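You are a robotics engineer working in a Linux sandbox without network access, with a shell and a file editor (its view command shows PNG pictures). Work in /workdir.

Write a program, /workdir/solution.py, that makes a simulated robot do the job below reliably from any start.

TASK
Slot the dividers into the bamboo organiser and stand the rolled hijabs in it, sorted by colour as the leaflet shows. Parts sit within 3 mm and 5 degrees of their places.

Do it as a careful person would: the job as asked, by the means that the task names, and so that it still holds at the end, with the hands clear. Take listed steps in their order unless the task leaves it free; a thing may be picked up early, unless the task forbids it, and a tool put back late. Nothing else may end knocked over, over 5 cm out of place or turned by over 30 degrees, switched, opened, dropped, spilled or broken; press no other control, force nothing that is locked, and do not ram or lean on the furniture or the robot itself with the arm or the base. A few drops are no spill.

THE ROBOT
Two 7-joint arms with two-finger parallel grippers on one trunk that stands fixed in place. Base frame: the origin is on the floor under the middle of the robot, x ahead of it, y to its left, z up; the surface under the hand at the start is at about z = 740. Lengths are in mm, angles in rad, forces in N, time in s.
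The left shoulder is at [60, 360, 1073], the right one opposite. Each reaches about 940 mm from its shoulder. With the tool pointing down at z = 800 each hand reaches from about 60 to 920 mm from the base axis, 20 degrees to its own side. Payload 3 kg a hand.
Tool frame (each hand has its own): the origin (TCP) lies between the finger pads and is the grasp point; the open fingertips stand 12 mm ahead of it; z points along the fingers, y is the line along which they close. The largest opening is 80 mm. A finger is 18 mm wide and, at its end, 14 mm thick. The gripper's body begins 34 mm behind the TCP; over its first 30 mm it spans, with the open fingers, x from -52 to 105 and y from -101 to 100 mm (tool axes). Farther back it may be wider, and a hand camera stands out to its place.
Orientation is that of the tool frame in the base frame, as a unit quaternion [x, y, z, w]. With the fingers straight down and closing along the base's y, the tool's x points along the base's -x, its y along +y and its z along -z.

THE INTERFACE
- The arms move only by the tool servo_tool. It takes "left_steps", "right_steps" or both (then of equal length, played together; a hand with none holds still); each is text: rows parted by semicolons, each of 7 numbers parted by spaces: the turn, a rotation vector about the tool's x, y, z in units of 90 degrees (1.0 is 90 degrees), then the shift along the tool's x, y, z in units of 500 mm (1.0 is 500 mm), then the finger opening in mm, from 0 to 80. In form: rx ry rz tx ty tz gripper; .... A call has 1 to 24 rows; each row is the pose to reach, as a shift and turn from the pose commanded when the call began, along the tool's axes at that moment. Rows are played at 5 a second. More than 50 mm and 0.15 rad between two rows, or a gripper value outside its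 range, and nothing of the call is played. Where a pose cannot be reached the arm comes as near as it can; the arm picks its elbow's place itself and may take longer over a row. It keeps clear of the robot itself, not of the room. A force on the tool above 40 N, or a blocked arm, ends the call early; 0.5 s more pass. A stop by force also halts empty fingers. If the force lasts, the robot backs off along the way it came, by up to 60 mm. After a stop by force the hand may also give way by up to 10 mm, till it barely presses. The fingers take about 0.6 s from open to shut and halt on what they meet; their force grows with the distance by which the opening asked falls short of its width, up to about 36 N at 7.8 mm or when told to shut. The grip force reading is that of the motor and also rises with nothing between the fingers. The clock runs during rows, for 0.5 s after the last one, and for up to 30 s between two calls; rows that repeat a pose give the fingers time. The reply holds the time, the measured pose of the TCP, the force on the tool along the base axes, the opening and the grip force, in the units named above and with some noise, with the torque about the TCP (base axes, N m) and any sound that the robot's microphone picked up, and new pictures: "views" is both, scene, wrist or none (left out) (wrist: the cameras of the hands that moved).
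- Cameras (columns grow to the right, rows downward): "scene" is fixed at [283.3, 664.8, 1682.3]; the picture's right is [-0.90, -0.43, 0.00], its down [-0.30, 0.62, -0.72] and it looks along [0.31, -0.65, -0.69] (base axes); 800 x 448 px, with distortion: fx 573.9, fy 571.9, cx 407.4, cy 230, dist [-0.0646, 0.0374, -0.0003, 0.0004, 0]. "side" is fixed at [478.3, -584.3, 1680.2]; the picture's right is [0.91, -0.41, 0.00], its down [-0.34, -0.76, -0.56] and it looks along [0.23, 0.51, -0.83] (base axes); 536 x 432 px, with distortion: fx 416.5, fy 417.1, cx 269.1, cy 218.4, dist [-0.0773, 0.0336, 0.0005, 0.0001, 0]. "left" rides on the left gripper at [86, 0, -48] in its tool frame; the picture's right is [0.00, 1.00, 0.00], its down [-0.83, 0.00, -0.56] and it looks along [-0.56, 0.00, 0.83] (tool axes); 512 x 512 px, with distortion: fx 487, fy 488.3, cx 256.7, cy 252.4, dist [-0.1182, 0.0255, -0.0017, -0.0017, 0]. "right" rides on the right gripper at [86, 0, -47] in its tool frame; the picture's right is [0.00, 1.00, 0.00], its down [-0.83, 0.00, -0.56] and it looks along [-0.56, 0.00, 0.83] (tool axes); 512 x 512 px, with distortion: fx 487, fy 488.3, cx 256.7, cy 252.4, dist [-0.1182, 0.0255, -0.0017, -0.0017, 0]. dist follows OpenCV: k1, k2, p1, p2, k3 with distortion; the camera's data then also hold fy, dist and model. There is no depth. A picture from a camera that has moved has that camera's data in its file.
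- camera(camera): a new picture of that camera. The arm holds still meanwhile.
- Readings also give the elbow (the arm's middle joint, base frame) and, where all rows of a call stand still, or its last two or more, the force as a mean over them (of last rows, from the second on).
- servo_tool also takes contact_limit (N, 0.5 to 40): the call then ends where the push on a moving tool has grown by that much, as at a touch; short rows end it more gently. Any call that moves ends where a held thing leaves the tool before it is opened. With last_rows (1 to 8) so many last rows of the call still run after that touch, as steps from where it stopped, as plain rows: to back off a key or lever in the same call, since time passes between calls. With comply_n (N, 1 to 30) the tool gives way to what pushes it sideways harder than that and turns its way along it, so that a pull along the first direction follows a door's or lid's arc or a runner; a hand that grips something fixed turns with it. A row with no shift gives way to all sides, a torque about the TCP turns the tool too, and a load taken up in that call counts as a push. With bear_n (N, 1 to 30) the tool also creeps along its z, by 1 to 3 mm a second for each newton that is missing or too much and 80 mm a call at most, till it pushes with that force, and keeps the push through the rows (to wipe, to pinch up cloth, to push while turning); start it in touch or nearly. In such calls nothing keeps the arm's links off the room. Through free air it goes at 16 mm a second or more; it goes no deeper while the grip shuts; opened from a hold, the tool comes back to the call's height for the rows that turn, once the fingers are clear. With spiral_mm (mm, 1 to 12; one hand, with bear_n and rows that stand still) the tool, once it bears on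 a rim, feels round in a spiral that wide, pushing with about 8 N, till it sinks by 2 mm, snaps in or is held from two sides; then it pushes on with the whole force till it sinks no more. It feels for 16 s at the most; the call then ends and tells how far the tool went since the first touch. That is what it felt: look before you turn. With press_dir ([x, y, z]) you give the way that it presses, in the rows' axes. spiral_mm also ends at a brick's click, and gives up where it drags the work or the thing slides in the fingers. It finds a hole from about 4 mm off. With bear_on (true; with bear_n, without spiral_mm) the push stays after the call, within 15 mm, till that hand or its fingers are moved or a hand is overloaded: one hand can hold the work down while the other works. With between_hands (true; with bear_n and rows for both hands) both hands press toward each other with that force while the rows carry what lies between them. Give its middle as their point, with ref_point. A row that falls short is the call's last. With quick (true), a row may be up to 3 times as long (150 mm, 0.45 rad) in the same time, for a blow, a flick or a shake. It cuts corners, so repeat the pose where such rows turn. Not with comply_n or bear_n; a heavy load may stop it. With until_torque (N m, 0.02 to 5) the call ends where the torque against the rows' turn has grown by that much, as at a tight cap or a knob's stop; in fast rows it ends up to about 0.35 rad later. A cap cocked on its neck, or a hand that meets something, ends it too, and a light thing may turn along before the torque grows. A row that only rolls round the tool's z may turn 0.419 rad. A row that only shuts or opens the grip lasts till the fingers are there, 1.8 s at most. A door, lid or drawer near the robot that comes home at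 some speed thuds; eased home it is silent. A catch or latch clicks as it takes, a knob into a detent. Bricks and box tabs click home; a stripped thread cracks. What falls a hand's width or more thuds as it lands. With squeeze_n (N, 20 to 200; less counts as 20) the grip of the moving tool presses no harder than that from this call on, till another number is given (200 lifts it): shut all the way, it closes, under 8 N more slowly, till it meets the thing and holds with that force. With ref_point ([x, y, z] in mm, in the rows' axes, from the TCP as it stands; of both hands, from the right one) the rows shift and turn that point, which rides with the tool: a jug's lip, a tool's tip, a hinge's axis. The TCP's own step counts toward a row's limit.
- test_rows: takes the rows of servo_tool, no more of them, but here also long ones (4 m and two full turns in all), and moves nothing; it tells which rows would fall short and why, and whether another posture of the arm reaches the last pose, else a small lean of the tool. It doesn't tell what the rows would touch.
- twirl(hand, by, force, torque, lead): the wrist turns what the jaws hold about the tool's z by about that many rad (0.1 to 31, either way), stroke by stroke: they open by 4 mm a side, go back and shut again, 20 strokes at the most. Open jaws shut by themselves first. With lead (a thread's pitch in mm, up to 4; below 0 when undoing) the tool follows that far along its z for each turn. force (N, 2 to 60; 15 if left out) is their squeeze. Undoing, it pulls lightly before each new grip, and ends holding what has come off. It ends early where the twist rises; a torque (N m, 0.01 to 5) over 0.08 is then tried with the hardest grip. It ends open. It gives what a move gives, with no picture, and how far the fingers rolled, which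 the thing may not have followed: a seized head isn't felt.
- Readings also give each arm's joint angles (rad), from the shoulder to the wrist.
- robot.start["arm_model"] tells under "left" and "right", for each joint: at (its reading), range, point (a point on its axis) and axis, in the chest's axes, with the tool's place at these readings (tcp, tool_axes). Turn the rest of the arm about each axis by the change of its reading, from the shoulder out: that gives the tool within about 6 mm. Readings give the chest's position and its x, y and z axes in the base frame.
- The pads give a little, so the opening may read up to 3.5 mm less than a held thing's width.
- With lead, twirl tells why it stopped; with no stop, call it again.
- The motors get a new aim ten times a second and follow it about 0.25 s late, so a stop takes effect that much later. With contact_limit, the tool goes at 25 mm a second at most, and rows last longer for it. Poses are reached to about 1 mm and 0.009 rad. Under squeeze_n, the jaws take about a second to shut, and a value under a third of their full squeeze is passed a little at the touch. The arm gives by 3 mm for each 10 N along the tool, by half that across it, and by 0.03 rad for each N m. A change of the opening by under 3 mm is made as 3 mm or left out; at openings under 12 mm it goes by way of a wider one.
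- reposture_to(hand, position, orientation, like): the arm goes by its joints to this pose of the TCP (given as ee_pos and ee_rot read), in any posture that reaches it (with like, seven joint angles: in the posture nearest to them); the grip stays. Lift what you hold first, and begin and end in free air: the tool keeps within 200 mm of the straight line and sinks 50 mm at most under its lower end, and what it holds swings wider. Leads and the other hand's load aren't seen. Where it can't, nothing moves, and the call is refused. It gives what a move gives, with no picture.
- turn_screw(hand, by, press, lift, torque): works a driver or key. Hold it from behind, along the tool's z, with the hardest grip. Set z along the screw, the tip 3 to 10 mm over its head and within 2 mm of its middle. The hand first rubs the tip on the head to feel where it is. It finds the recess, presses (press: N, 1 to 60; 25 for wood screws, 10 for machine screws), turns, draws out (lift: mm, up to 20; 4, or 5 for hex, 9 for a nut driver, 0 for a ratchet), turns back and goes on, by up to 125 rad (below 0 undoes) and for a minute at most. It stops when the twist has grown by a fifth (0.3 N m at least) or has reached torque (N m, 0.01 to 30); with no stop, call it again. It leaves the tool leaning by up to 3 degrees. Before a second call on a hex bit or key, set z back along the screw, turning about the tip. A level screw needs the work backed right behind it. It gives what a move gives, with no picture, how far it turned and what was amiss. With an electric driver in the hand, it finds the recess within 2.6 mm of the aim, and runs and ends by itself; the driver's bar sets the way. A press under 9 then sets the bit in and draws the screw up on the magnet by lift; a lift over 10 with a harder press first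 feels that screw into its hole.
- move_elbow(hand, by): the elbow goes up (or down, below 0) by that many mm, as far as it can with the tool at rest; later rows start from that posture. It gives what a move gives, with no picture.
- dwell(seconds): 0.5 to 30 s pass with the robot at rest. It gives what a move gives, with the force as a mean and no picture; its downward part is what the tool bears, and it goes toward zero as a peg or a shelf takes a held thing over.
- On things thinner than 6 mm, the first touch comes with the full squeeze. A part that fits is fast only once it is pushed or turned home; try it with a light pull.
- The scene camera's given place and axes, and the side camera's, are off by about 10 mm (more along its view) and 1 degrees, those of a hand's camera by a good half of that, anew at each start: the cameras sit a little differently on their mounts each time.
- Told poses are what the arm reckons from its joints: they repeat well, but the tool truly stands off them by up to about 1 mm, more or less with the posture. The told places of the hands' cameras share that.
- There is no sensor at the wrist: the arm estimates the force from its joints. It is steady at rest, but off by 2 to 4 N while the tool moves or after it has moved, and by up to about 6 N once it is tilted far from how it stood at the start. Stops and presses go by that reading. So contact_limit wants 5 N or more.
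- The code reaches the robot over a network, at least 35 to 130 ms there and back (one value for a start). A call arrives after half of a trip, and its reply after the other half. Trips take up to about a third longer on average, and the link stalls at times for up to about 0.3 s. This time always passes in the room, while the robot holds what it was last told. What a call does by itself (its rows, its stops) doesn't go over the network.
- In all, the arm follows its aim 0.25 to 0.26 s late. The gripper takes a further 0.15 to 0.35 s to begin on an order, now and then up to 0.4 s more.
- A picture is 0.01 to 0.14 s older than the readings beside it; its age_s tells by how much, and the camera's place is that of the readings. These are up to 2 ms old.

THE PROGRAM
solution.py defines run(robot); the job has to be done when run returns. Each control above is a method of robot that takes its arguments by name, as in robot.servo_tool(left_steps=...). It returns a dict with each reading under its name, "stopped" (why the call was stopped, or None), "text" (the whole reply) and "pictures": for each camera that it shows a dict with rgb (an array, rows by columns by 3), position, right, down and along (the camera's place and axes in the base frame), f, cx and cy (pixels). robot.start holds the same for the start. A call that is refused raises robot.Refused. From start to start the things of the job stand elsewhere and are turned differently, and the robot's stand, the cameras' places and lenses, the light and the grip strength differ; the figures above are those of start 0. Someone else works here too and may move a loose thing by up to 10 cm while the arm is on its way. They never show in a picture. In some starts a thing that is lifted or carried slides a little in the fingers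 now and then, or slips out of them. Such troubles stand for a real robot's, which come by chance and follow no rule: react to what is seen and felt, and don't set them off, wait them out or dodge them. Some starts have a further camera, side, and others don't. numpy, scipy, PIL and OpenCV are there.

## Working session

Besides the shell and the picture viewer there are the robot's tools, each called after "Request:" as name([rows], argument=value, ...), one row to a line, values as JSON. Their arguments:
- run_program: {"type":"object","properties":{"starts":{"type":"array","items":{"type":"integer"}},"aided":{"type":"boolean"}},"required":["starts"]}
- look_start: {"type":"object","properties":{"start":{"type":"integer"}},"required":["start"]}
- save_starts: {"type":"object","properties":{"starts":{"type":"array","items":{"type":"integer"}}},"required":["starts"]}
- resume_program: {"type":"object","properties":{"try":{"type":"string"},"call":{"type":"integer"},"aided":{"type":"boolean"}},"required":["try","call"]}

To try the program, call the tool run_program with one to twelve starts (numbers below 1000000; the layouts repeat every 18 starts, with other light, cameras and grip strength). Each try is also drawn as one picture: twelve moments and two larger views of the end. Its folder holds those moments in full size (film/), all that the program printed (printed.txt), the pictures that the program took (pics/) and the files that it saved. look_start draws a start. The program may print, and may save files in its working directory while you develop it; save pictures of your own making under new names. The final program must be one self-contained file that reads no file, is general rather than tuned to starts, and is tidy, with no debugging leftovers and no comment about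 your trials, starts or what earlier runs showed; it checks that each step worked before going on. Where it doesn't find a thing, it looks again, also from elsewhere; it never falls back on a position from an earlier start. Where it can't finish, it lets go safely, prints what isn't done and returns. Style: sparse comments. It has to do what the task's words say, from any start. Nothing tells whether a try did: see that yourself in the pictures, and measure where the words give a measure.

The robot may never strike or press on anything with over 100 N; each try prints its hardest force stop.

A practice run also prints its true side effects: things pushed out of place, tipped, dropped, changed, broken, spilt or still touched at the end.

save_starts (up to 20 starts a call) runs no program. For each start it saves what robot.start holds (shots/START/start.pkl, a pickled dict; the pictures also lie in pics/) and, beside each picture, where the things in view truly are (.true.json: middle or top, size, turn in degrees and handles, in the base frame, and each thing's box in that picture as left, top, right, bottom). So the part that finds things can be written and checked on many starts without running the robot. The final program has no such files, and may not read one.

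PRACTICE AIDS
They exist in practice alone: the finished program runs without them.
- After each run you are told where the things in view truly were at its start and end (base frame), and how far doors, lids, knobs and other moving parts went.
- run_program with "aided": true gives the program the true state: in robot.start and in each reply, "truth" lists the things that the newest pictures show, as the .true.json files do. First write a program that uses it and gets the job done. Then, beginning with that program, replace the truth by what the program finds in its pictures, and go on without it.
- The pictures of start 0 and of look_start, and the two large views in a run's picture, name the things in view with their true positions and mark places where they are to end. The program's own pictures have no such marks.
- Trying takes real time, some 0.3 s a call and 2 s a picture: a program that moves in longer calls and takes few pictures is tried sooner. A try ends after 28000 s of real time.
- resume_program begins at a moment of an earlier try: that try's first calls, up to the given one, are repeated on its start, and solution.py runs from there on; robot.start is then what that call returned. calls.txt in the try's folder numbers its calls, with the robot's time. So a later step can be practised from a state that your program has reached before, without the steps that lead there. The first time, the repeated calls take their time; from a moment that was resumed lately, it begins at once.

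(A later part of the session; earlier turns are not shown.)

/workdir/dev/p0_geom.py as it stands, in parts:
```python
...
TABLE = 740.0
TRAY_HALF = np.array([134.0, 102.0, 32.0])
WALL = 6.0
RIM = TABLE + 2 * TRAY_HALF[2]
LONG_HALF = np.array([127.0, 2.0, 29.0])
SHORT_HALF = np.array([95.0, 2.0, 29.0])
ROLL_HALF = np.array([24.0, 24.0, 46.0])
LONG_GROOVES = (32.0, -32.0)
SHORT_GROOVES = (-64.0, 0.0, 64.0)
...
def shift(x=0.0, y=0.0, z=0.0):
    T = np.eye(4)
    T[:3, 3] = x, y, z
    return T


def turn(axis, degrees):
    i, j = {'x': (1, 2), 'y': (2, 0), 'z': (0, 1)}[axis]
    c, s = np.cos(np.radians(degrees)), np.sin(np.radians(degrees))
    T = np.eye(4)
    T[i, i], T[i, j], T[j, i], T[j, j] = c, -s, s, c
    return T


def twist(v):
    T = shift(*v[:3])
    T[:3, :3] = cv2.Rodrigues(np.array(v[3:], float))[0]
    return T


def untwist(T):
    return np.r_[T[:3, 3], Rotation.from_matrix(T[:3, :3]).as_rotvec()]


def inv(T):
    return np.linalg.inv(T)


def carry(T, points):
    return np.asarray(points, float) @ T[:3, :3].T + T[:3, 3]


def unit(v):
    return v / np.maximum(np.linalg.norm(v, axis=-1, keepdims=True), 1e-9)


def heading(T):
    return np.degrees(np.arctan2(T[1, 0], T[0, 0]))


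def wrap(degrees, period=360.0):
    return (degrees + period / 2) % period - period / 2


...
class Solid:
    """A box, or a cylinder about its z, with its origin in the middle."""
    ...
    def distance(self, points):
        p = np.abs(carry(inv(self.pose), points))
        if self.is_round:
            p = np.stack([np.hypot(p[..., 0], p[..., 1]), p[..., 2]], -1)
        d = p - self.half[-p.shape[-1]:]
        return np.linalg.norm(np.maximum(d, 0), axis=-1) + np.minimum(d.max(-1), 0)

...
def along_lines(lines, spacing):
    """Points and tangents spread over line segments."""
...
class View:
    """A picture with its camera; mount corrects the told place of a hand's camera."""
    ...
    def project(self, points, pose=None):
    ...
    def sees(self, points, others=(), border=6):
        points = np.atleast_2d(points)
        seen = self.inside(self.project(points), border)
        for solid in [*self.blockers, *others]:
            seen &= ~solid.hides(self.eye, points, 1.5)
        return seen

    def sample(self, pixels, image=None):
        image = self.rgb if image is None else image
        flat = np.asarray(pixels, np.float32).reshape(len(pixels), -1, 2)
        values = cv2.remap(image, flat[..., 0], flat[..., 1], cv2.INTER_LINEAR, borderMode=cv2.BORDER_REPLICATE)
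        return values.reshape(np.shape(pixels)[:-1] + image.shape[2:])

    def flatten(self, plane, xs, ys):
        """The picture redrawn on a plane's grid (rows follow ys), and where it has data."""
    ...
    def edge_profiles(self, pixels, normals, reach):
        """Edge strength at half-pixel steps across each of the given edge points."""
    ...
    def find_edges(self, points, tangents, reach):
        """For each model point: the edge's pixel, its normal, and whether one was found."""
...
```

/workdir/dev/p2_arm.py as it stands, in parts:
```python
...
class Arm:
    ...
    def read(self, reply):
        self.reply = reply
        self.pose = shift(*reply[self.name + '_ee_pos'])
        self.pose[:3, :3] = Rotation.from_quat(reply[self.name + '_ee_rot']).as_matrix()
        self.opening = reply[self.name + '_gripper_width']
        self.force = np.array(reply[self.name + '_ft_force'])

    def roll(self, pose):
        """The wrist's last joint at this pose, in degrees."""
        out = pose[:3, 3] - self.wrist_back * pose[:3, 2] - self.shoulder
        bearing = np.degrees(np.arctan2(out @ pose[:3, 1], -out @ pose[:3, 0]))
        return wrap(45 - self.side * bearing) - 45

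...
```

```bash
cd /workdir; cat > dev/p1_vision.py <<'E'


# ---------------------------------------------------------------- the things

class Tray(Solid):
    """x runs along the rows and the label is on the -y wall."""

    def __init__(self, pose):
        super().__init__(pose, TRAY_HALF)
        self.dividers = []

    def edges(self, eye):
        hx, hy, hz = TRAY_HALF
        lines = []
        for s, inset in itertools.product((-1, 1), (0, WALL)):
            lines += [[(9 - hx, s * (hy - inset), hz), (hx - 9, s * (hy - inset), hz)],
                      [(s * (hx - inset), 9 - hy, hz), (s * (hx - inset), hy - 9, hz)]]
        for place, half in self.dividers:
            for s in (-2, 2):
                lines += [carry(place, [(x + 7, s, half[2]), (x + 57, s, half[2])])
                          for x in np.arange(-half[0] - 1, half[0] - 9, 64)]
        return along_lines(lines, 5)

    def parts(self):
        hx, hy, hz = TRAY_HALF
        walls = [Solid(self.pose @ shift(0, s * (hy - WALL / 2)), (hx, WALL / 2, hz)) for s in (-1, 1)]
        walls += [Solid(self.pose @ shift(s * (hx - WALL / 2)), (WALL / 2, hy, hz)) for s in (-1, 1)]
        return walls + [Solid(self.pose @ place, half) for place, half in self.dividers]

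    def covers(self, point, margin=0.0):
        return bool((np.abs(carry(inv(self.pose), point)[:2]) < TRAY_HALF[:2] + margin).all())


class Divider(Solid):
    """x runs along it; a long one has its notches on top, a short one below."""

    def __init__(self, pose, is_long):
        super().__init__(pose, LONG_HALF if is_long else SHORT_HALF)
        self.is_long = is_long
        self.lowest_seen = -15.0

    def edges(self, eye):
        hx, hy, hz = self.half
        eye = carry(inv(self.pose), eye)
        near = hy if eye[1] > 0 else -hy
        cuts = [-hx - 2.5, *(SHORT_GROOVES if self.is_long else ()), hx + 2.5]
        lines = []
        for a, b in zip(cuts, cuts[1:]):
            lines += [[(a + 6, y, hz), (b - 6, y, hz)] for y in (-hy, hy)]
        points, tangents = along_lines(lines, 5)
        if abs(eye[1]) > 25:
            lines = [[(x, near, self.lowest_seen), (x, near, hz - 5)] for x in (-hx, hx)]
            for x in (-2.5, 2.5):
                lines += ([[(n + x, near, 1), (n + x, near, hz - 5)] for n in SHORT_GROOVES] if self.is_long
                          else [[(n + x, near, -15), (n + x, near, -1)] for n in LONG_GROOVES])
            more = along_lines(lines, 3)
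        else:
            ends = [x for a, b in zip(cuts, cuts[1:]) for x in (a + 4.5, b - 4.5)]
            more = along_lines([[(x, -0.9, hz), (x, 0.9, hz)] for x in ends], 0.3)
        return np.vstack([points, more[0]]), np.vstack([tangents, more[1]])


class Roll(Solid):
    def __init__(self, pose, colour=None):
        super().__init__(pose, ROLL_HALF, True)
        self.colour = colour

    @property
    def top(self):
        return carry(self.pose, (0, 0, ROLL_HALF[2]))


# ---------------------------------------------------------------- fitting edges

def visible_edges(view, thing, others):
    points, tangents = thing.edges(view.eye)
    seen = view.sees(carry(thing.pose, points), others)
    return points[seen], tangents[seen]


def search_edges(views, thing, ranges, others=()):
    """Moves the thing to the best of a grid of small offsets; ranges: {twist index: values}."""
    offsets = np.array(list(itertools.product(*ranges.values())), np.float32)
    score = np.zeros(len(offsets))
    for view in views:
        points, tangents = visible_edges(view, thing, others)
        if len(points) < 5:
            continue
        pixels, normals = view.normals(carry(thing.pose, points), tangents @ thing.pose[:3, :3].T)
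        slopes = [((view.project(carry(thing.pose @ twist(np.eye(6)[k] * 1e-3), points)) - pixels)
                   * normals).sum(1) * 1e3 for k in ranges]
        moved = offsets @ np.array(slopes, np.float32)
        reach = min(np.ceil(np.abs(moved).max()), 120)
        strength = np.sqrt(np.minimum(view.edge_profiles(pixels, normals, reach)[1], 6))
        index = np.clip(np.rint(2 * (moved + reach)), 0, strength.shape[1] - 1).astype(np.int32)
        score += strength[np.arange(len(points)), index].sum(1)
    step = np.zeros(6)
    step[list(ranges)] = offsets[score.argmax()]
    thing.pose = thing.pose @ twist(step)


def match_edges(view, thing, others, reach):
    points, tangents = visible_edges(view, thing, others)
    if not len(points):
        return points, np.zeros((0, 2)), np.zeros((0, 2)), np.zeros(0, bool)
    return (points, *view.find_edges(carry(thing.pose, points), tangents @ thing.pose[:3, :3].T, reach))


def edge_gaps(view, pose, match, camera=None):
    points, pixels, normals, found = match
    return ((view.project(carry(pose, points), camera) - pixels) * normals).sum(1)[found]


def fit_edges(views, thing, slack, others=(), reaches=(3.5, 2.5)):
    """Refines the thing's pose; slack is its leeway per twist index (0: fixed).

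    Returns the share of its visible outline that the pictures bear out, and how much was visible."""
    slack = np.array(slack, float)
    first, x = thing.pose, np.zeros(6)
    for reach in reaches:
        matches = [match_edges(view, thing, others, reach) for view in views]

        def gaps(x):
            pose = first @ twist(x * slack)
            return np.concatenate([edge_gaps(v, pose, m) for v, m in zip(views, matches)] + [x * 0.5])

        x = least_squares(gaps, x, loss='cauchy', f_scale=0.6, diff_step=None, max_nfev=25).x
        thing.pose = first @ twist(x * slack)
    visible = sum(len(m[0]) for m in matches)
    return (np.abs(gaps(x)[:-6]) < 1.2).sum() / max(visible, 1), visible


def span(half, step):
    return np.arange(-round(half / step), round(half / step) + 1) * step


FLAT = (5, 5, 0, 0, 0, 0.05)


def calibrate(views, tray):
    """Where a hand's camera truly sits, from views of the tray; also the share of edges that agree."""
    copies = [Tray(tray.pose) for _ in views]
    x = np.zeros(9)
    for wide in (15, 4, 0):
        for view, copy in zip(views, copies):
            if wide:
                grid = span(wide, wide / 10)
                search_edges([view], copy, {0: grid, 1: grid, 2: grid[::2], 5: span(wide / 500, wide / 1500)})
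                fit_edges([view], copy, (5, 5, 5, 0.005, 0.005, 0.05))
        matches = [match_edges(view, copy, (), 2.5) for view, copy in zip(views, copies)]

        def gaps(x):
            pose, mount = tray.pose @ twist([x[0], x[1], 0, 0, 0, x[2] / 100]), twist(x[3:] / [1, 1, 1, 300, 300, 300])
            return np.concatenate([edge_gaps(v, pose, m, v.told @ mount) for v, m in zip(views, matches)])

        x = least_squares(gaps, x, loss='soft_l1', f_scale=0.5).x
        for view, copy in zip(views, copies):
            view.pose = view.told @ twist(x[3:] / [1, 1, 1, 300, 300, 300])
            copy.pose = tray.pose @ twist([x[0], x[1], 0, 0, 0, x[2] / 100])
    share = min((np.abs(edge_gaps(v, c.pose, m)) < 1.5).sum() / max(len(m[0]), 1)
                for v, c, m in zip(views, copies, matches))
    tray.pose = copies[0].pose
    return inv(views[0].told) @ views[0].pose, share


# ---------------------------------------------------------------- finding things

def yellowness(rgb):
    return np.log((rgb[..., 0] + rgb[..., 1]) / 2 + 8) - np.log(rgb[..., 2] + 8)


def edge_field(views, xs, ys, blur, weight=None):
    """Edges at the rim's height, as doubled-angle vectors averaged over the views."""
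    total, count = np.zeros((len(ys), len(xs), 2), np.float32), np.zeros((len(ys), len(xs)), np.float32)
    for view in views:
        flat, valid = view.flatten(shift(z=RIM), xs, ys)
        level = cv2.GaussianBlur(np.log(flat + 30), (0, 0), blur)
        gx, gy = cv2.Sobel(level, cv2.CV_32F, 1, 0), cv2.Sobel(level, cv2.CV_32F, 0, 1)
        field = np.dstack([(gx * gx - gy * gy).sum(2), (2 * gx * gy).sum(2)])
        size = np.linalg.norm(field, axis=2) + 1e-9
        gain = np.sqrt(size) / (np.sqrt(size) + 0.5) / size * valid
        total += field * (gain if weight is None else gain * weight(flat))[..., None]
        count += valid
    return total / np.maximum(count, 1.5 if len(views) > 1 else 1)[..., None]


def scan_lines(field, xs, ys, yaws, lines):
    """Best score and heading at each grid point for a pattern of (axis, along, across, half length, weight)."""
    res = xs[1] - xs[0]
    h, w = field.shape[:2]
    size = int(np.hypot(h, w))
    best, best_yaw = np.full((h, w), -1, np.float32), np.zeros((h, w), np.float32)
    for yaw in yaws:
        M = cv2.getRotationMatrix2D((w / 2, h / 2), float(yaw), 1)
        M[:, 2] += (size - w) / 2, (size - h) / 2
        double = np.radians(2 * yaw)
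        turned = cv2.warpAffine(field @ np.float32([-np.cos(double), -np.sin(double)]), M, (size, size))
        score, sums = np.zeros_like(turned), {}
        for axis, along, across, half, weight in lines:
            if (axis, half) not in sums:
                n = 2 * int(half / res) + 1
                sums[axis, half] = cv2.blur(turned, (1, n) if axis else (n, 1)) * (-1 if axis else 1)
            move = (along, across) if axis else (across, along)
            score += weight * np.roll(sums[axis, half], [-int(round(v / res)) for v in move], (0, 1))
        score = cv2.warpAffine(score, M, (w, h), flags=cv2.INTER_LINEAR | cv2.WARP_INVERSE_MAP)
        best_yaw[score > best] = yaw
        best = np.maximum(best, score)
    return best, best_yaw


def find_tray(views):
    xs, ys = np.arange(200, 1000, 3.0), np.arange(-500, 500, 3.0)

    def wood(flat):
        return np.clip(3 * (cv2.dilate(yellowness(flat), np.ones((3, 3))) - 0.3), 0.1, 1)

    hx, hy = TRAY_HALF[:2] - WALL / 2
    lines = [(0, 0, s * hy, hx, 0.25) for s in (-1, 1)] + [(1, 0, s * hx, hy, 0.25) for s in (-1, 1)]
    field = cv2.GaussianBlur(edge_field(views, xs, ys, 0.5, wood), (0, 0), 1)
    score, yaw = scan_lines(field, xs, ys, np.arange(0, 180, 1.5), lines)
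    i, j = np.unravel_index(score.argmax(), score.shape)
    return Tray(shift(xs[j], ys[i], TABLE + TRAY_HALF[2]) @ turn('z', yaw[i, j])), score[i, j]


def label_evidence(views, tray, others):
    """For the -y and the +y wall: how unlike bamboo the label's place is; None where unseen."""
    evidence = []
    for half_turn in (0, 180):
        wall = tray.pose @ turn('z', half_turn) @ shift(0, -TRAY_HALF[1] - 1, 3)
        patches = [carry(wall, [(x, 0, z) for x in xs for z in (-6, -3, 0, 3, 6)])
                   for xs in (range(-30, 31, 4), [*range(-90, -50, 4), *range(50, 90, 4)])]
        values = []
        for view in views:
            facing = unit(view.eye - wall[:3, 3]) @ -wall[:3, 1]
            seen = [p[view.sees(p, others)] for p in patches]
            if facing > 0.15 and min(map(len, seen)) > 25:
                label, beside = (np.median(yellowness(view.sample(view.project(p)))) for p in seen)
                values.append(beside - label)
        evidence.append(np.median(values) if values else None)
    return evidence


def find_dividers(views, is_long, count, tray, others):
    """Standing dividers of one kind outside the tray, the best first."""
    xs, ys = np.arange(560, 960, 1.0), np.arange(-480, 480, 1.0)
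    half = (LONG_HALF if is_long else SHORT_HALF)[0]
    lines = [(0, 0, s * 2, half - 2, 0.5) for s in (-1, 1)] + [(0, 0, s * 6, half - 2, -0.15) for s in (-1, 1)]
    lines += [(0, e * (half + 8), s * 2, 6, -0.05) for s in (-1, 1) for e in (-1, 1)]
    field = edge_field(views, xs, ys, 0.6)
    grid = np.stack([*np.meshgrid(xs, ys), np.full(field.shape[:2], RIM - 5)], -1)
    field[tray.distance(grid) < 5] = 0
    score, yaw = scan_lines(field, xs, ys, np.arange(55, 126, 1.0), lines)
    found = []
    for _ in range(count + 5):
        i, j = np.unravel_index(score.argmax(), score.shape)
        divider = Divider(shift(xs[j], ys[i], RIM - LONG_HALF[2]) @ turn('z', yaw[i, j]), is_long)
        divider.score = score[i, j]
        score[(np.abs(carry(inv(divider.pose), grid)[..., :2]) < (half, 14)).all(-1)] = -1
        search_edges(views, divider, {0: span(12, 0.5), 1: span(1.5, 0.5)}, others)
        divider.share = fit_edges(views, divider, FLAT, others)[0]
        found.append(divider)
    return sorted(found, key=lambda d: -d.score * d.share)


def spiral_match(flat, res):
    """How well each pixel of a flattened picture does as the middle of a roll's spiral."""
    grey = np.log(flat.max(2) + 6)
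    ripple = cv2.GaussianBlur(grey, (0, 0), 0.5 / res) - cv2.GaussianBlur(grey, (0, 0), 2.0 / res)
    typical = np.sqrt(cv2.GaussianBlur(ripple ** 2, (0, 0), 3.0 / res))
    ripple /= typical + 0.004
    x, y = np.meshgrid(span(20, res), span(20, res))
    radius = np.hypot(x, y)
    disc = (radius < 19.5) & (radius > 2)
    phase = 2 * np.pi * radius / SPIRAL_PITCH + SPIRAL_HAND * np.arctan2(y, x)
    parts = [cv2.filter2D(ripple, -1, (disc * wave(phase) / disc.sum()).astype(np.float32))
             for wave in (np.cos, np.sin)]
    return np.hypot(*parts) * np.sqrt(2)


SPIRAL_PITCH, SPIRAL_HAND = 5.9, 1


def find_tops(view, z, middle, half, res=1.0, least=0.45):
    """Tops of standing rolls at height z round a point: (position, match, colour), the best first."""
    xs, ys = middle[0] + span(half + 22, res), middle[1] + span(half + 22, res)
    flat, valid = view.flatten(shift(z=z), xs, ys)
    n = 2 * int(13 / res) + 1
    match = spiral_match(flat, res) * cv2.erode(valid.astype(np.uint8), np.ones((n, n)), borderValue=0)
    peaks = np.argwhere((match == cv2.dilate(match, np.ones((2 * n, 2 * n)))) & (match > least))
    tops = []
    for i, j in peaks:
        near = match[i - 1:i + 2, j - 1:j + 2]
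        di, dj = (0.5 * (a - c) / min(a - 2 * b + c, -1e-6) for a, b, c in (near[:, 1], near[1]))
        patch = flat[i - n // 2:i + n // 2 + 1, j - n // 2:j + n // 2 + 1].reshape(-1, 3)
        tops.append((np.array([xs[j] + dj * res, ys[i] + di * res, z]), match[i, j], patch.mean(0)))
    return sorted(tops, key=lambda top: -top[1])


def find_leaflet(views):
    """The leaflet's leaning face as a slab, from its print seen in several views."""
    sift = cv2.SIFT_create(1500)
    features = [sift.detectAndCompute(v.rgb.mean(2).astype(np.uint8), None) for v in views]
    points = []
    for (a, (keys_a, desc_a)), (b, (keys_b, desc_b)) in itertools.combinations(zip(views, features), 2):
        if min(len(keys_a), len(keys_b)) < 2:
            continue
        for m, n in cv2.BFMatcher().knnMatch(desc_a, desc_b, 2):
            if m.distance < 0.75 * n.distance:
                rays = np.c_[a.rays(keys_a[m.queryIdx].pt)[0], -b.rays(keys_b[m.trainIdx].pt)[0]]
                depth = np.linalg.lstsq(rays, b.eye - a.eye, rcond=None)[0]
                if np.linalg.norm(rays @ depth - b.eye + a.eye) < 2 and -rays[:, 0] @ rays[:, 1] < 0.99:
                    points.append(a.eye + depth[0] * rays[:, 0])
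    points = np.array(points).reshape(-1, 3)
    points = points[(points[:, 2] > TABLE + 10) & (np.abs(points[:, 0] - 950) < 250)]
    if len(points) < 20:
        return None
    design = np.c_[np.ones(len(points)), points[:, 1], points[:, 2] - TABLE]
    best, random = np.zeros(len(points), bool), np.random.default_rng(0)
    for _ in range(400):
        three = random.choice(len(points), 3, replace=False)
        plane = np.linalg.lstsq(design[three], points[three, 0], rcond=None)[0]
        near = np.abs(design @ plane - points[:, 0]) < 2.5
        if abs(plane[1]) < 0.6 and 0.1 < plane[2] < 1.2 and near.sum() > best.sum():
            best = near
    if best.sum() < 20:
        return None
    foot, sideways, back = np.linalg.lstsq(design[best], points[best, 0], rcond=None)[0]
    pose = (shift(foot, 0, TABLE) @ turn('z', -np.degrees(np.arctan(sideways)))
            @ turn('y', np.degrees(np.arctan(back / np.hypot(1, sideways)))) @ shift(50))
    return Solid(pose, (50, 1000, 400))
E
cat > dev/off.py <<'E'
for f in ('p0_geom','p1_vision','p2_arm'): exec(compile(open(f'/workdir/dev/{f}.py').read(),f,'exec'))
import pickle,sys,glob,time; sys.path.insert(0,'/workdir/dev'); from mont import mont
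np.set_printoptions(precision=2,suppress=True,linewidth=200)
def mk(d):
    v=View.__new__(View); v.__dict__.update(d); v.rgb=v.rgb.astype('f4'); v.blockers=[b if isinstance(b,Solid) else Solid(*b) for b in v.blockers]; return v
def load(run):
    L,t=pickle.load(open(run+'/log.pkl','rb')); return [(a,b,mk(c)) for a,b,c in L],t
RUNS=['runs/005_start14']+sorted(glob.glob('runs/006_*'))
E
cat > dev/t1.py <<'E'
exec(open('dev/off.py').read())
CAL={}
for run in RUNS:
    L,truth=load(run); t=[x for x in truth if x['name']=='bamboo organiser'][0]; T=shift(*t['centre'])@turn('z',t['yaw'])@shift(0,1,0)
    for arm in ('left','right'):
        t0=time.time(); tray,sc=find_tray([v for a,b,v in L if a==arm and b=='find']); c=tray.at-T[:3,3]; t1=time.time()
        mount,share=calibrate([v for a,b,v in L if a==arm and b=='cal'],tray)
        CAL[run,arm]=mount,tray.pose
        for a,b,v in L:
            if a==arm: v.pose=v.told@mount
        print(run[5:],arm,'coarse',c[:2],round(sc,2),'fine',(tray.at-T[:3,3])[:2],round(wrap(heading(tray.pose)-t['yaw']),2),'share',round(share,2),untwist(mount)*[1,1,1,57,57,57],np.array([t1-t0,time.time()-t1]))
    print('   label',label_evidence([v for a,b,v in L],tray,()))
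pickle.dump(CAL,open('dev/cal.pkl','wb'))
E
python3 dev/t1.py
```

```text
005_start14 left coarse [-3.19 -3.98] 0.33 fine [-0.06 -0.31] -179.12 share 0.97 [-1.2   5.17  2.4   0.48  0.66 -0.67] [0.19 1.11]
005_start14 right coarse [-3.19  2.02] 0.54 fine [-1.04  0.45] -180.0 share 1.0 [-5.22  3.58  1.99  0.28  0.28  0.39] [0.2 1. ]
   label [np.float32(0.0059862137), np.float32(0.42495662)]
006_start10 left coarse [-7.   -5.02] 0.54 fine [1.26 0.21] 179.6 share 1.0 [-3.33  3.16 10.34 -0.53  0.94 -0.71] [0.2  1.02]
006_start10 right coarse [-4.   -2.02] 0.53 fine [-2.06  0.14] 179.41 share 0.99 [  7.     2.95 -11.84   0.41  -0.97   0.06] [0.19 1.03]
   label [None, np.float32(0.38150615)]
006_start11 left coarse [ 6. -1.] 0.37 fine [ 1.09 -0.18] 179.29 share 0.99 [ 1.68  0.34 -2.26  0.61 -0.49  0.27] [0.2  1.02]
006_start11 right coarse [-6. -7.] 0.36 fine [ 0.23 -2.97] 179.78 share 1.0 [ -2.83   0.61 -11.11  -0.09   0.05  -0.32] [0.2  0.99]
   label [None, np.float32(0.46436733)]
006_start16 left coarse [5.   0.02] 0.47 fine [ 1.01 -0.62] -179.46 share 1.0 [-2.42 -6.34 -5.49  0.13  0.16  0.2 ] [0.2  1.07]
006_start16 right coarse [2.   3.02] 0.54 fine [-0.47  1.18] -179.35 share 0.99 [-0.13  0.34  5.25  0.45 -0.18 -0.76] [0.2 1. ]
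   label [None, np.float32(0.43672228)]
006_start17 left coarse [-14.  -4.] 0.55 fine [ 1.42 -0.95] -179.89 share 1.0 [ 1.85  9.8  -5.42 -0.2   0.28 -0.41] [0.19 0.95]
006_start17 right coarse [ 7. -1.] 0.59 fine [-0.44 -0.55] 179.93 share 0.99 [-1.43 -6.72 -9.64  0.37  0.1  -0.02] [0.19 1.  ]
   label [None, np.float32(0.4459803)]
006_start2 left coarse [0.   6.97] 0.53 fine [-0.89  0.81] -179.85 share 1.0 [-6.14  1.45 -4.86  0.38 -0.19  0.32] [0.2  1.01]
006_start2 right coarse [-9.    0.97] 0.56 fine [0.27 1.75] -179.16 share 0.99 [ 0.71  3.46 17.48 -0.29 -0.17 -0.85] [0.2  1.01]
   label [None, np.float32(0.4571885)]
006_start3 left coarse [-1.   -5.05] 0.64 fine [ 0.23 -1.68] 179.44 share 0.91 [ 2.06 -0.95 -1.96 -0.06  0.16  0.31] [0.2  0.98]
006_start3 right coarse [-13.    -5.05] 0.49 fine [-1.54  0.1 ] 179.1 share 1.0 [ 2.57  5.16 -6.65 -0.28  0.01 -0.27] [0.2  1.02]
   label [None, np.float32(0.4231755)]
006_start7 left coarse [-4.9  -1.99] 0.49 fine [-2.27 -0.04] 1.69 share 0.91 [-1.95  2.34 -2.02  0.37  0.97 -1.65] [0.2 1. ]
006_start7 right coarse [-7.9  -4.99] 0.63 fine [-0.91  1.78] -1.41 share 1.0 [ 8.28 -0.18  3.98 -0.53 -0.56  1.34] [0.21 1.05]
   label [np.float32(0.29104757), np.float32(0.0048575997)]
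006_start8 left coarse [2.02 2.  ] 0.45 fine [0.54 0.53] -179.52 share 0.97 [-0.77 -4.17 -1.71  0.18 -0.32 -0.44] [0.19 1.01]
006_start8 right coarse [ 5.02 -7.  ] 0.47 fine [ 0.54 -1.49] 0.06 share 0.99 [ 0.47 -5.05 -4.19  0.16  0.25 -0.27] [0.2  1.06]
   label [np.float32(0.42855394), np.float32(-0.007912815)]
006_start9 left coarse [-12.  -3.] 0.5 fine [-1.02 -1.64] -179.32 share 0.97 [ 0.78  7.29 -2.52  0.05  0.25 -0.32] [0.2  1.06]
006_start9 right coarse [0. 0.] 0.56 fine [0.95 0.64] -179.58 share 0.97 [ 0.72 -1.04 -3.35 -0.11 -0.27 -0.51] [0.2 1.1]
   label [None, np.float32(0.3892871)]
```

```bash
cd /workdir; python3 - <<'E'
s=open('dev/p1_vision.py').read()
a=s.index("def calibrate("); b=s.index("# ---------------------------------------------------------------- finding things")
s=s[:a]+'''def calibrate(whole, partial, tray):
    """Where a hand's camera truly sits, from views of the whole tray and of parts of it.

    Also gives the least share of the rim that agrees in a view of the whole."""
    views = whole + partial
    copies = [Tray(tray.pose) for _ in views]

    def poses(x):
        return tray.pose @ twist([x[0], x[1], 0, 0, 0, x[2] / 100]), twist(x[3:] * [5, 5, 7, 0.009, 0.009, 0.009])

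    def gaps(x):
        pose, mount = poses(x)
        seen = np.concatenate([edge_gaps(v, pose, m, v.told @ mount) for v, m in zip(views, matches)])
        return np.r_[np.sign(seen) * np.sqrt(np.log1p(seen ** 2)), 1.5 * x[3:]]

    x = np.zeros(9)
    for wide, used in ((15, whole), (6, views), (3, views)):
        grid = span(wide, wide / 10)
        for view, copy in zip(used, copies):
            search_edges([view], copy, {0: grid, 1: grid, 2: grid[::2] * (view in whole),
                                        5: span(wide / 500, wide / 1500)})
            fit_edges([view], copy, (3, 3, 3, 0.004, 0.004, 0.02))
        matches = [match_edges(view, copy, (), 2.5) for view, copy in zip(used, copies)]
        x = least_squares(gaps, x).x
        pose, mount = poses(x)
        for view, copy in zip(views, copies):
            view.pose, copy.pose = view.told @ mount, pose
    tray.pose = pose
    return mount, min((np.abs(edge_gaps(v, pose, m)) < 2).sum() / max(len(m[0]), 1) for v, m in zip(whole, matches))


'''+s[b:]
open('dev/p1_vision.py','w').write(s)
E
sed -i "s/b=='cal'\],tray)/b=='cal'],[v for a,b,v in L if a==arm and b!='cal'],tray)/; s/-t\['yaw'\]),2)/-t['yaw'],180),2)/; /label/d" dev/t1.py; python3 dev/t1.py | cut -d' ' -f1,2,6-
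```

```text
005_start14 left 0.33 fine [-0.05 -0.3 ] 0.15 share 1.0 [0.32 4.53 2.53 0.38 0.4  0.  ] [0.19 1.87]
005_start14 right 2.02] 0.54 fine [-1.04  0.48] 0.07 share 1.0 [-5.15  3.61  1.98  0.28  0.27  0.32] [0.2  1.85]
006_start10 left  -5.02] 0.54 fine [1.21 0.21] -0.38 share 1.0 [-2.81  3.03 10.27 -0.56  0.85 -0.75] [0.22 1.9 ]
006_start10 right  -2.02] 0.53 fine [-2.11  0.14] -0.44 share 1.0 [  6.15   2.34 -11.8    0.32  -0.83  -0.06] [0.2  1.95]
006_start11 left -1.] 0.37 fine [ 1.09 -0.26] -0.03 share 1.0 [-0.62  0.03 -2.15  0.55 -0.12 -0.32] [0.21 2.05]
006_start11 right 0.36 fine [ 0.18 -2.93] -0.16 share 1.0 [ -3.34   0.21 -11.05  -0.16   0.13  -0.35] [0.21 1.98]
006_start16 left  0.02] 0.47 fine [ 1.  -0.6] 0.21 share 1.0 [-1.7  -6.33 -5.47  0.13  0.05  0.5 ] [0.21 1.87]
006_start16 right  3.02] 0.54 fine [-0.47  1.2 ] 0.23 share 0.99 [ 1.24  0.42  5.31  0.46 -0.4  -0.41] [0.21 1.85]
006_start17 left -4.] 0.55 fine [ 1.38 -0.95] 0.01 share 1.0 [ 2.03  9.36 -5.38 -0.27  0.24 -0.33] [0.19 1.87]
006_start17 right -1.] 0.59 fine [-0.43 -0.56] -0.02 share 1.0 [-2.11 -6.49 -9.64  0.41  0.21 -0.05] [0.19 1.83]
006_start2 left  6.97] 0.53 fine [-0.95  0.81] 0.35 share 1.0 [-6.21  1.05 -4.82  0.31 -0.18  0.12] [0.2  1.93]
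006_start2 right   0.97] 0.56 fine [0.27 1.79] 0.3 share 1.0 [ 1.99  3.52 17.5  -0.28 -0.4  -0.39] [0.2  1.93]
006_start3 left  -5.05] 0.64 fine [ 0.21 -1.68] -0.33 share 0.99 [ 1.5  -0.88 -1.99 -0.05  0.25  0.12] [0.2  1.88]
006_start3 right   -5.05] 0.49 fine [-1.54  0.11] -0.38 share 1.0 [ 1.18  5.26 -6.55 -0.26  0.24 -0.71] [0.2  1.88]
006_start7 left -1.99] 0.49 fine [-2.29 -0.07] 0.32 share 0.97 [ 0.43  0.84 -1.65  0.13  0.57 -0.37] [0.2  1.93]
006_start7 right -4.99] 0.63 fine [-1.1   1.65] 0.29 share 1.0 [ 3.47 -1.48  4.17 -0.71  0.26 -0.19] [0.21 2.  ]
006_start8 left  ] 0.45 fine [0.49 0.52] 0.12 share 0.99 [-0.7  -4.52 -1.68  0.12 -0.34 -0.07] [0.2  1.99]
006_start8 right -7.  ] 0.47 fine [ 0.49 -1.51] 0.05 share 1.0 [-0.33 -5.25 -4.16  0.12  0.37 -0.21] [0.2  1.91]
006_start9 left -3.] 0.5 fine [-1.05 -1.65] 0.3 share 1.0 [ 1.23  7.34 -2.45  0.05  0.16  0.03] [0.21 2.01]
006_start9 right 0.56 fine [0.97 0.56] 0.28 share 0.97 [ 0.64 -0.09 -3.5   0.04 -0.25 -0.37] [0.22 2.03]
```

```bash
cd /workdir; cat > dev/t2.py <<'E'
exec(open('dev/off.py').read())
CAL=pickle.load(open('dev/cal.pkl','rb'))
def cal(run):
    L,truth=load(run)
    for a,b,v in L: v.pose=v.told@CAL[run,a][0]
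    return L,truth
if __name__=='__main__':
  L,truth=cal(RUNS[0]); v=L[6][2]
  for SPIRAL_HAND in (1,-1):
    for SPIRAL_PITCH in (5.5,5.7,5.9,6.1,6.3):
        print(SPIRAL_HAND,SPIRAL_PITCH,np.array([t[1] for t in find_tops(v,832,(650,150),250,least=.2)])[:9])
E
python3 dev/t2.py
```

```text
1 5.5 [0.47 0.45 0.43 0.42 0.39]
1 5.7 [0.48 0.45 0.44 0.43 0.41 0.23]
1 5.9 [0.47 0.44 0.44 0.43 0.42 0.24 0.2  0.2 ]
1 6.1 [0.46 0.43 0.43 0.43 0.41 0.24 0.21 0.21]
1 6.3 [0.43 0.42 0.41 0.4  0.39 0.25 0.23 0.2  0.2 ]
-1 5.5 [0.75 0.75 0.72 0.72 0.62 0.23]
-1 5.7 [0.77 0.77 0.75 0.73 0.64 0.25 0.2 ]
-1 5.9 [0.76 0.76 0.75 0.73 0.64 0.25 0.2 ]
-1 6.1 [0.74 0.74 0.74 0.7  0.62 0.26 0.21 0.2 ]
-1 6.3 [0.71 0.7  0.69 0.66 0.59 0.25 0.23 0.22 0.21]
```

```bash
cd /workdir/dev; ls -la; cat p0_geom.py
```

```text
total 112
drwxr-xr-x 2 agent agent  4096 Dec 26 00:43 .
drwxr-xr-x 7 agent agent  4096 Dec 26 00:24 ..
-rw-r--r-- 1 agent agent  6861 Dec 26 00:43 cal.pkl
-rw-r--r-- 1 agent agent   440 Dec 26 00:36 cal0.pkl
-rw-r--r-- 1 agent agent  1472 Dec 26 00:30 cam0.py
-rw-r--r-- 1 agent agent   674 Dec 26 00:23 e1.py
-rw-r--r-- 1 agent agent  1221 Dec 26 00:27 e2.py
-rw-r--r-- 1 agent agent   996 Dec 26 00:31 e3.py
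-rw-r--r-- 1 agent agent  1189 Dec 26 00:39 e4.py
-rw-r--r-- 1 agent agent  2005 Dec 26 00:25 kin.py
-rw-r--r-- 1 agent agent  1251 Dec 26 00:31 leaf.py
-rw-r--r-- 1 agent agent  1958 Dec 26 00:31 lib0.py
-rw-r--r-- 1 agent agent   499 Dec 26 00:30 mont.py
-rw-r--r-- 1 agent agent   577 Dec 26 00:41 off.py
-rw-r--r-- 1 agent agent  8291 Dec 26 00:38 p0_geom.py
-rw-r--r-- 1 agent agent 15953 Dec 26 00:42 p1_vision.py
-rw-r--r-- 1 agent agent  5970 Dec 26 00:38 p2_arm.py
-rw-r--r-- 1 agent agent   829 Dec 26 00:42 t1.py
-rw-r--r-- 1 agent agent   422 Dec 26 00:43 t2.py
-rw-r--r-- 1 agent agent  1166 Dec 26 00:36 t_geo.py
-rw-r--r-- 1 agent agent  1951 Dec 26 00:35 t_tray.py
"""Slots the dividers into the bamboo organiser and stands the rolled hijabs in it by colour."""
import itertools

import cv2
import numpy as np
from scipy import ndimage
from scipy.optimize import least_squares, linear_sum_assignment
from scipy.spatial.transform import Rotation

TABLE = 740.0
TRAY_HALF = np.array([134.0, 102.0, 32.0])
WALL = 6.0
RIM = TABLE + 2 * TRAY_HALF[2]
LONG_HALF = np.array([127.0, 2.0, 29.0])
SHORT_HALF = np.array([95.0, 2.0, 29.0])
ROLL_HALF = np.array([24.0, 24.0, 46.0])
LONG_GROOVES = (32.0, -32.0)
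SHORT_GROOVES = (-64.0, 0.0, 64.0)


# ---------------------------------------------------------------- geometry

def shift(x=0.0, y=0.0, z=0.0):
    T = np.eye(4)
    T[:3, 3] = x, y, z
    return T


def turn(axis, degrees):
    i, j = {'x': (1, 2), 'y': (2, 0), 'z': (0, 1)}[axis]
    c, s = np.cos(np.radians(degrees)), np.sin(np.radians(degrees))
    T = np.eye(4)
    T[i, i], T[i, j], T[j, i], T[j, j] = c, -s, s, c
    return T


def twist(v):
    T = shift(*v[:3])
    T[:3, :3] = cv2.Rodrigues(np.array(v[3:], float))[0]
    return T


def untwist(T):
    return np.r_[T[:3, 3], Rotation.from_matrix(T[:3, :3]).as_rotvec()]


def inv(T):
    return np.linalg.inv(T)


def carry(T, points):
    return np.asarray(points, float) @ T[:3, :3].T + T[:3, 3]


def unit(v):
    return v / np.maximum(np.linalg.norm(v, axis=-1, keepdims=True), 1e-9)


def heading(T):
    return np.degrees(np.arctan2(T[1, 0], T[0, 0]))


def wrap(degrees, period=360.0):
    return (degrees + period / 2) % period - period / 2


def apart(A, B):
    """Distance in mm and angle in degrees between two poses."""
    v = untwist(inv(A) @ B)
    return np.linalg.norm(v[:3]), np.degrees(np.linalg.norm(v[3:]))


class Solid:
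    """A box, or a cylinder about its z, with its origin in the middle."""

    def __init__(self, pose, half, is_round=False):
        self.pose, self.half, self.is_round = pose, np.array(half, float), is_round

    @property
    def at(self):
        return self.pose[:3, 3]

    def distance(self, points):
        p = np.abs(carry(inv(self.pose), points))
        if self.is_round:
            p = np.stack([np.hypot(p[..., 0], p[..., 1]), p[..., 2]], -1)
        d = p - self.half[-p.shape[-1]:]
        return np.linalg.norm(np.maximum(d, 0), axis=-1) + np.minimum(d.max(-1), 0)

    def hides(self, eye, points, grow=0.0):
        back = inv(self.pose)
        start = carry(back, eye)
        ray = carry(back, points) - start + 1e-9
        half = self.half + grow
        a, b = (-half - start) / ray, (half - start) / ray
        enter, leave = np.minimum(a, b), np.maximum(a, b)
        if self.is_round:
            square = (ray[:, :2] ** 2).sum(1)
            middle = -(ray[:, :2] @ start[:2]) / square
            gap = middle ** 2 - (start[:2] @ start[:2] - half[0] ** 2) / square
            root = np.where(gap > 0, np.sqrt(np.abs(gap)), -1.0)
            enter[:, 0], leave[:, 0] = middle - root, middle + root
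        return np.maximum(enter.max(1), 0) < np.minimum(leave.min(1), 1)


def along_lines(lines, spacing):
    """Points and tangents spread over line segments."""
    points, tangents = [], []
    for a, b in np.asarray(lines, float):
        n = max(2, int(np.linalg.norm(b - a) / spacing))
        points.append(a + (b - a) * ((np.arange(n) + 0.5) / n)[:, None])
        tangents.append(np.tile(unit(b - a), (n, 1)))
    return np.vstack(points), np.vstack(tangents)


# ---------------------------------------------------------------- pictures

class View:
    """A picture with its camera; mount corrects the told place of a hand's camera."""

    def __init__(self, picture, mount=None):
        self.rgb = np.asarray(picture['rgb'], np.float32)
        self.focal = np.array([picture['f'], picture.get('fy', picture['f'])])
        self.centre = np.array([picture['cx'], picture['cy']])
        self.dist = np.array(picture.get('dist', np.zeros(5)), float)
        self.told = shift(*picture['position'])
        axes = np.array([picture['right'], picture['down'], picture['along']]).T
        self.told[:3, :3] = Rotation.from_matrix(axes).as_matrix()
        self.pose = self.told if mount is None else self.told @ mount
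        self.blockers = []

    @property
    def eye(self):
        return self.pose[:3, 3]

    def project(self, points, pose=None):
        pose = self.pose if pose is None else pose
        q = (np.asarray(points, float) - pose[:3, 3]) @ pose[:3, :3]
        depth = np.maximum(q[..., 2], 1e-3)
        x, y = np.clip(q[..., 0] / depth, -1.2, 1.2), np.clip(q[..., 1] / depth, -1.2, 1.2)
        k1, k2, p1, p2, k3 = self.dist
        r = x * x + y * y
        bent = [x * k + 2 * p1 * x * y + p2 * (r + 2 * x * x),
                y * k + 2 * p2 * x * y + p1 * (r + 2 * y * y)]
        return np.stack(bent, -1) * self.focal + self.centre

    def rays(self, pixels):
        K = np.array([[self.focal[0], 0, self.centre[0]], [0, self.focal[1], self.centre[1]], [0, 0, 1]])
        flat = cv2.undistortPoints(np.array(pixels, float).reshape(-1, 1, 2), K, self.dist).reshape(-1, 2)
        return unit(np.c_[flat, np.ones(len(flat))] @ self.pose[:3, :3].T)

    def on_level(self, pixels, z):
        rays = self.rays(pixels)
        return self.eye + rays * (z - self.eye[2]) / np.minimum(rays[:, 2:], -0.2)

    def inside(self, pixels, border=3):
        size = np.array(self.rgb.shape[1::-1])
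        return ((pixels >= border) & (pixels <= size - 1 - border)).all(-1)

    def sees(self, points, others=(), border=6):
        points = np.atleast_2d(points)
        seen = self.inside(self.project(points), border)
        for solid in [*self.blockers, *others]:
            seen &= ~solid.hides(self.eye, points, 1.5)
        return seen

    def sample(self, pixels, image=None):
        image = self.rgb if image is None else image
        flat = np.asarray(pixels, np.float32).reshape(len(pixels), -1, 2)
        values = cv2.remap(image, flat[..., 0], flat[..., 1], cv2.INTER_LINEAR, borderMode=cv2.BORDER_REPLICATE)
        return values.reshape(np.shape(pixels)[:-1] + image.shape[2:])

    def flatten(self, plane, xs, ys):
        """The picture redrawn on a plane's grid (rows follow ys), and where it has data."""
        x, y = np.meshgrid(xs, ys)
        points = carry(plane, np.stack([x, y, 0 * x], -1))
        pixels = self.project(points)
        valid = self.inside(pixels)
        for solid in self.blockers:
            valid[valid] = ~solid.hides(self.eye, points[valid], 1.5)
        return self.sample(pixels), valid

    def normals(self, points, tangents):
        pixels = self.project(points)
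        along = unit(self.project(points + 0.2 * tangents) - pixels)
        return pixels, np.stack([-along[:, 1], along[:, 0]], -1)

    def edge_profiles(self, pixels, normals, reach):
        """Edge strength at half-pixel steps across each of the given edge points."""
        steps = np.arange(-reach - 2.5, reach + 2.6, 0.5)
        sideways = np.stack([normals[:, 1], -normals[:, 0]], -1)
        grid = (pixels[:, None, None] + steps[:, None, None] * normals[:, None, None]
                + np.arange(-2, 3)[:, None] * sideways[:, None, None])
        colour = self.sample(grid).mean(2)
        slope = ndimage.gaussian_filter1d(colour, 1.3, axis=1, order=1)
        level = ndimage.gaussian_filter1d(colour.mean(2), 4, axis=1)
        return steps[5:-5], (np.linalg.norm(slope, axis=2) * 100 / (level + 40))[:, 5:-5]

    def find_edges(self, points, tangents, reach):
        """For each model point: the edge's pixel, its normal, and whether one was found."""
        pixels, normals = self.normals(points, tangents)
        steps, strength = self.edge_profiles(pixels, normals, reach)
        inner = strength[:, 1:-1]
        peaks = (inner >= strength[:, :-2]) & (inner > strength[:, 2:]) & (inner > 1.2)
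        merit = np.where(peaks, np.sqrt(inner) * np.exp(-(steps[1:-1] / reach) ** 2), 0)
        rows, best = np.arange(len(points)), merit.argmax(1) + 1
        a, b, c = (strength[rows, best + k] for k in (-1, 0, 1))
        offset = steps[best] + 0.25 * np.clip((a - c) / np.minimum(a - 2 * b + c, -1e-6), -1, 1)
        return pixels + offset[:, None] * normals, normals, merit.max(1) > 0
```

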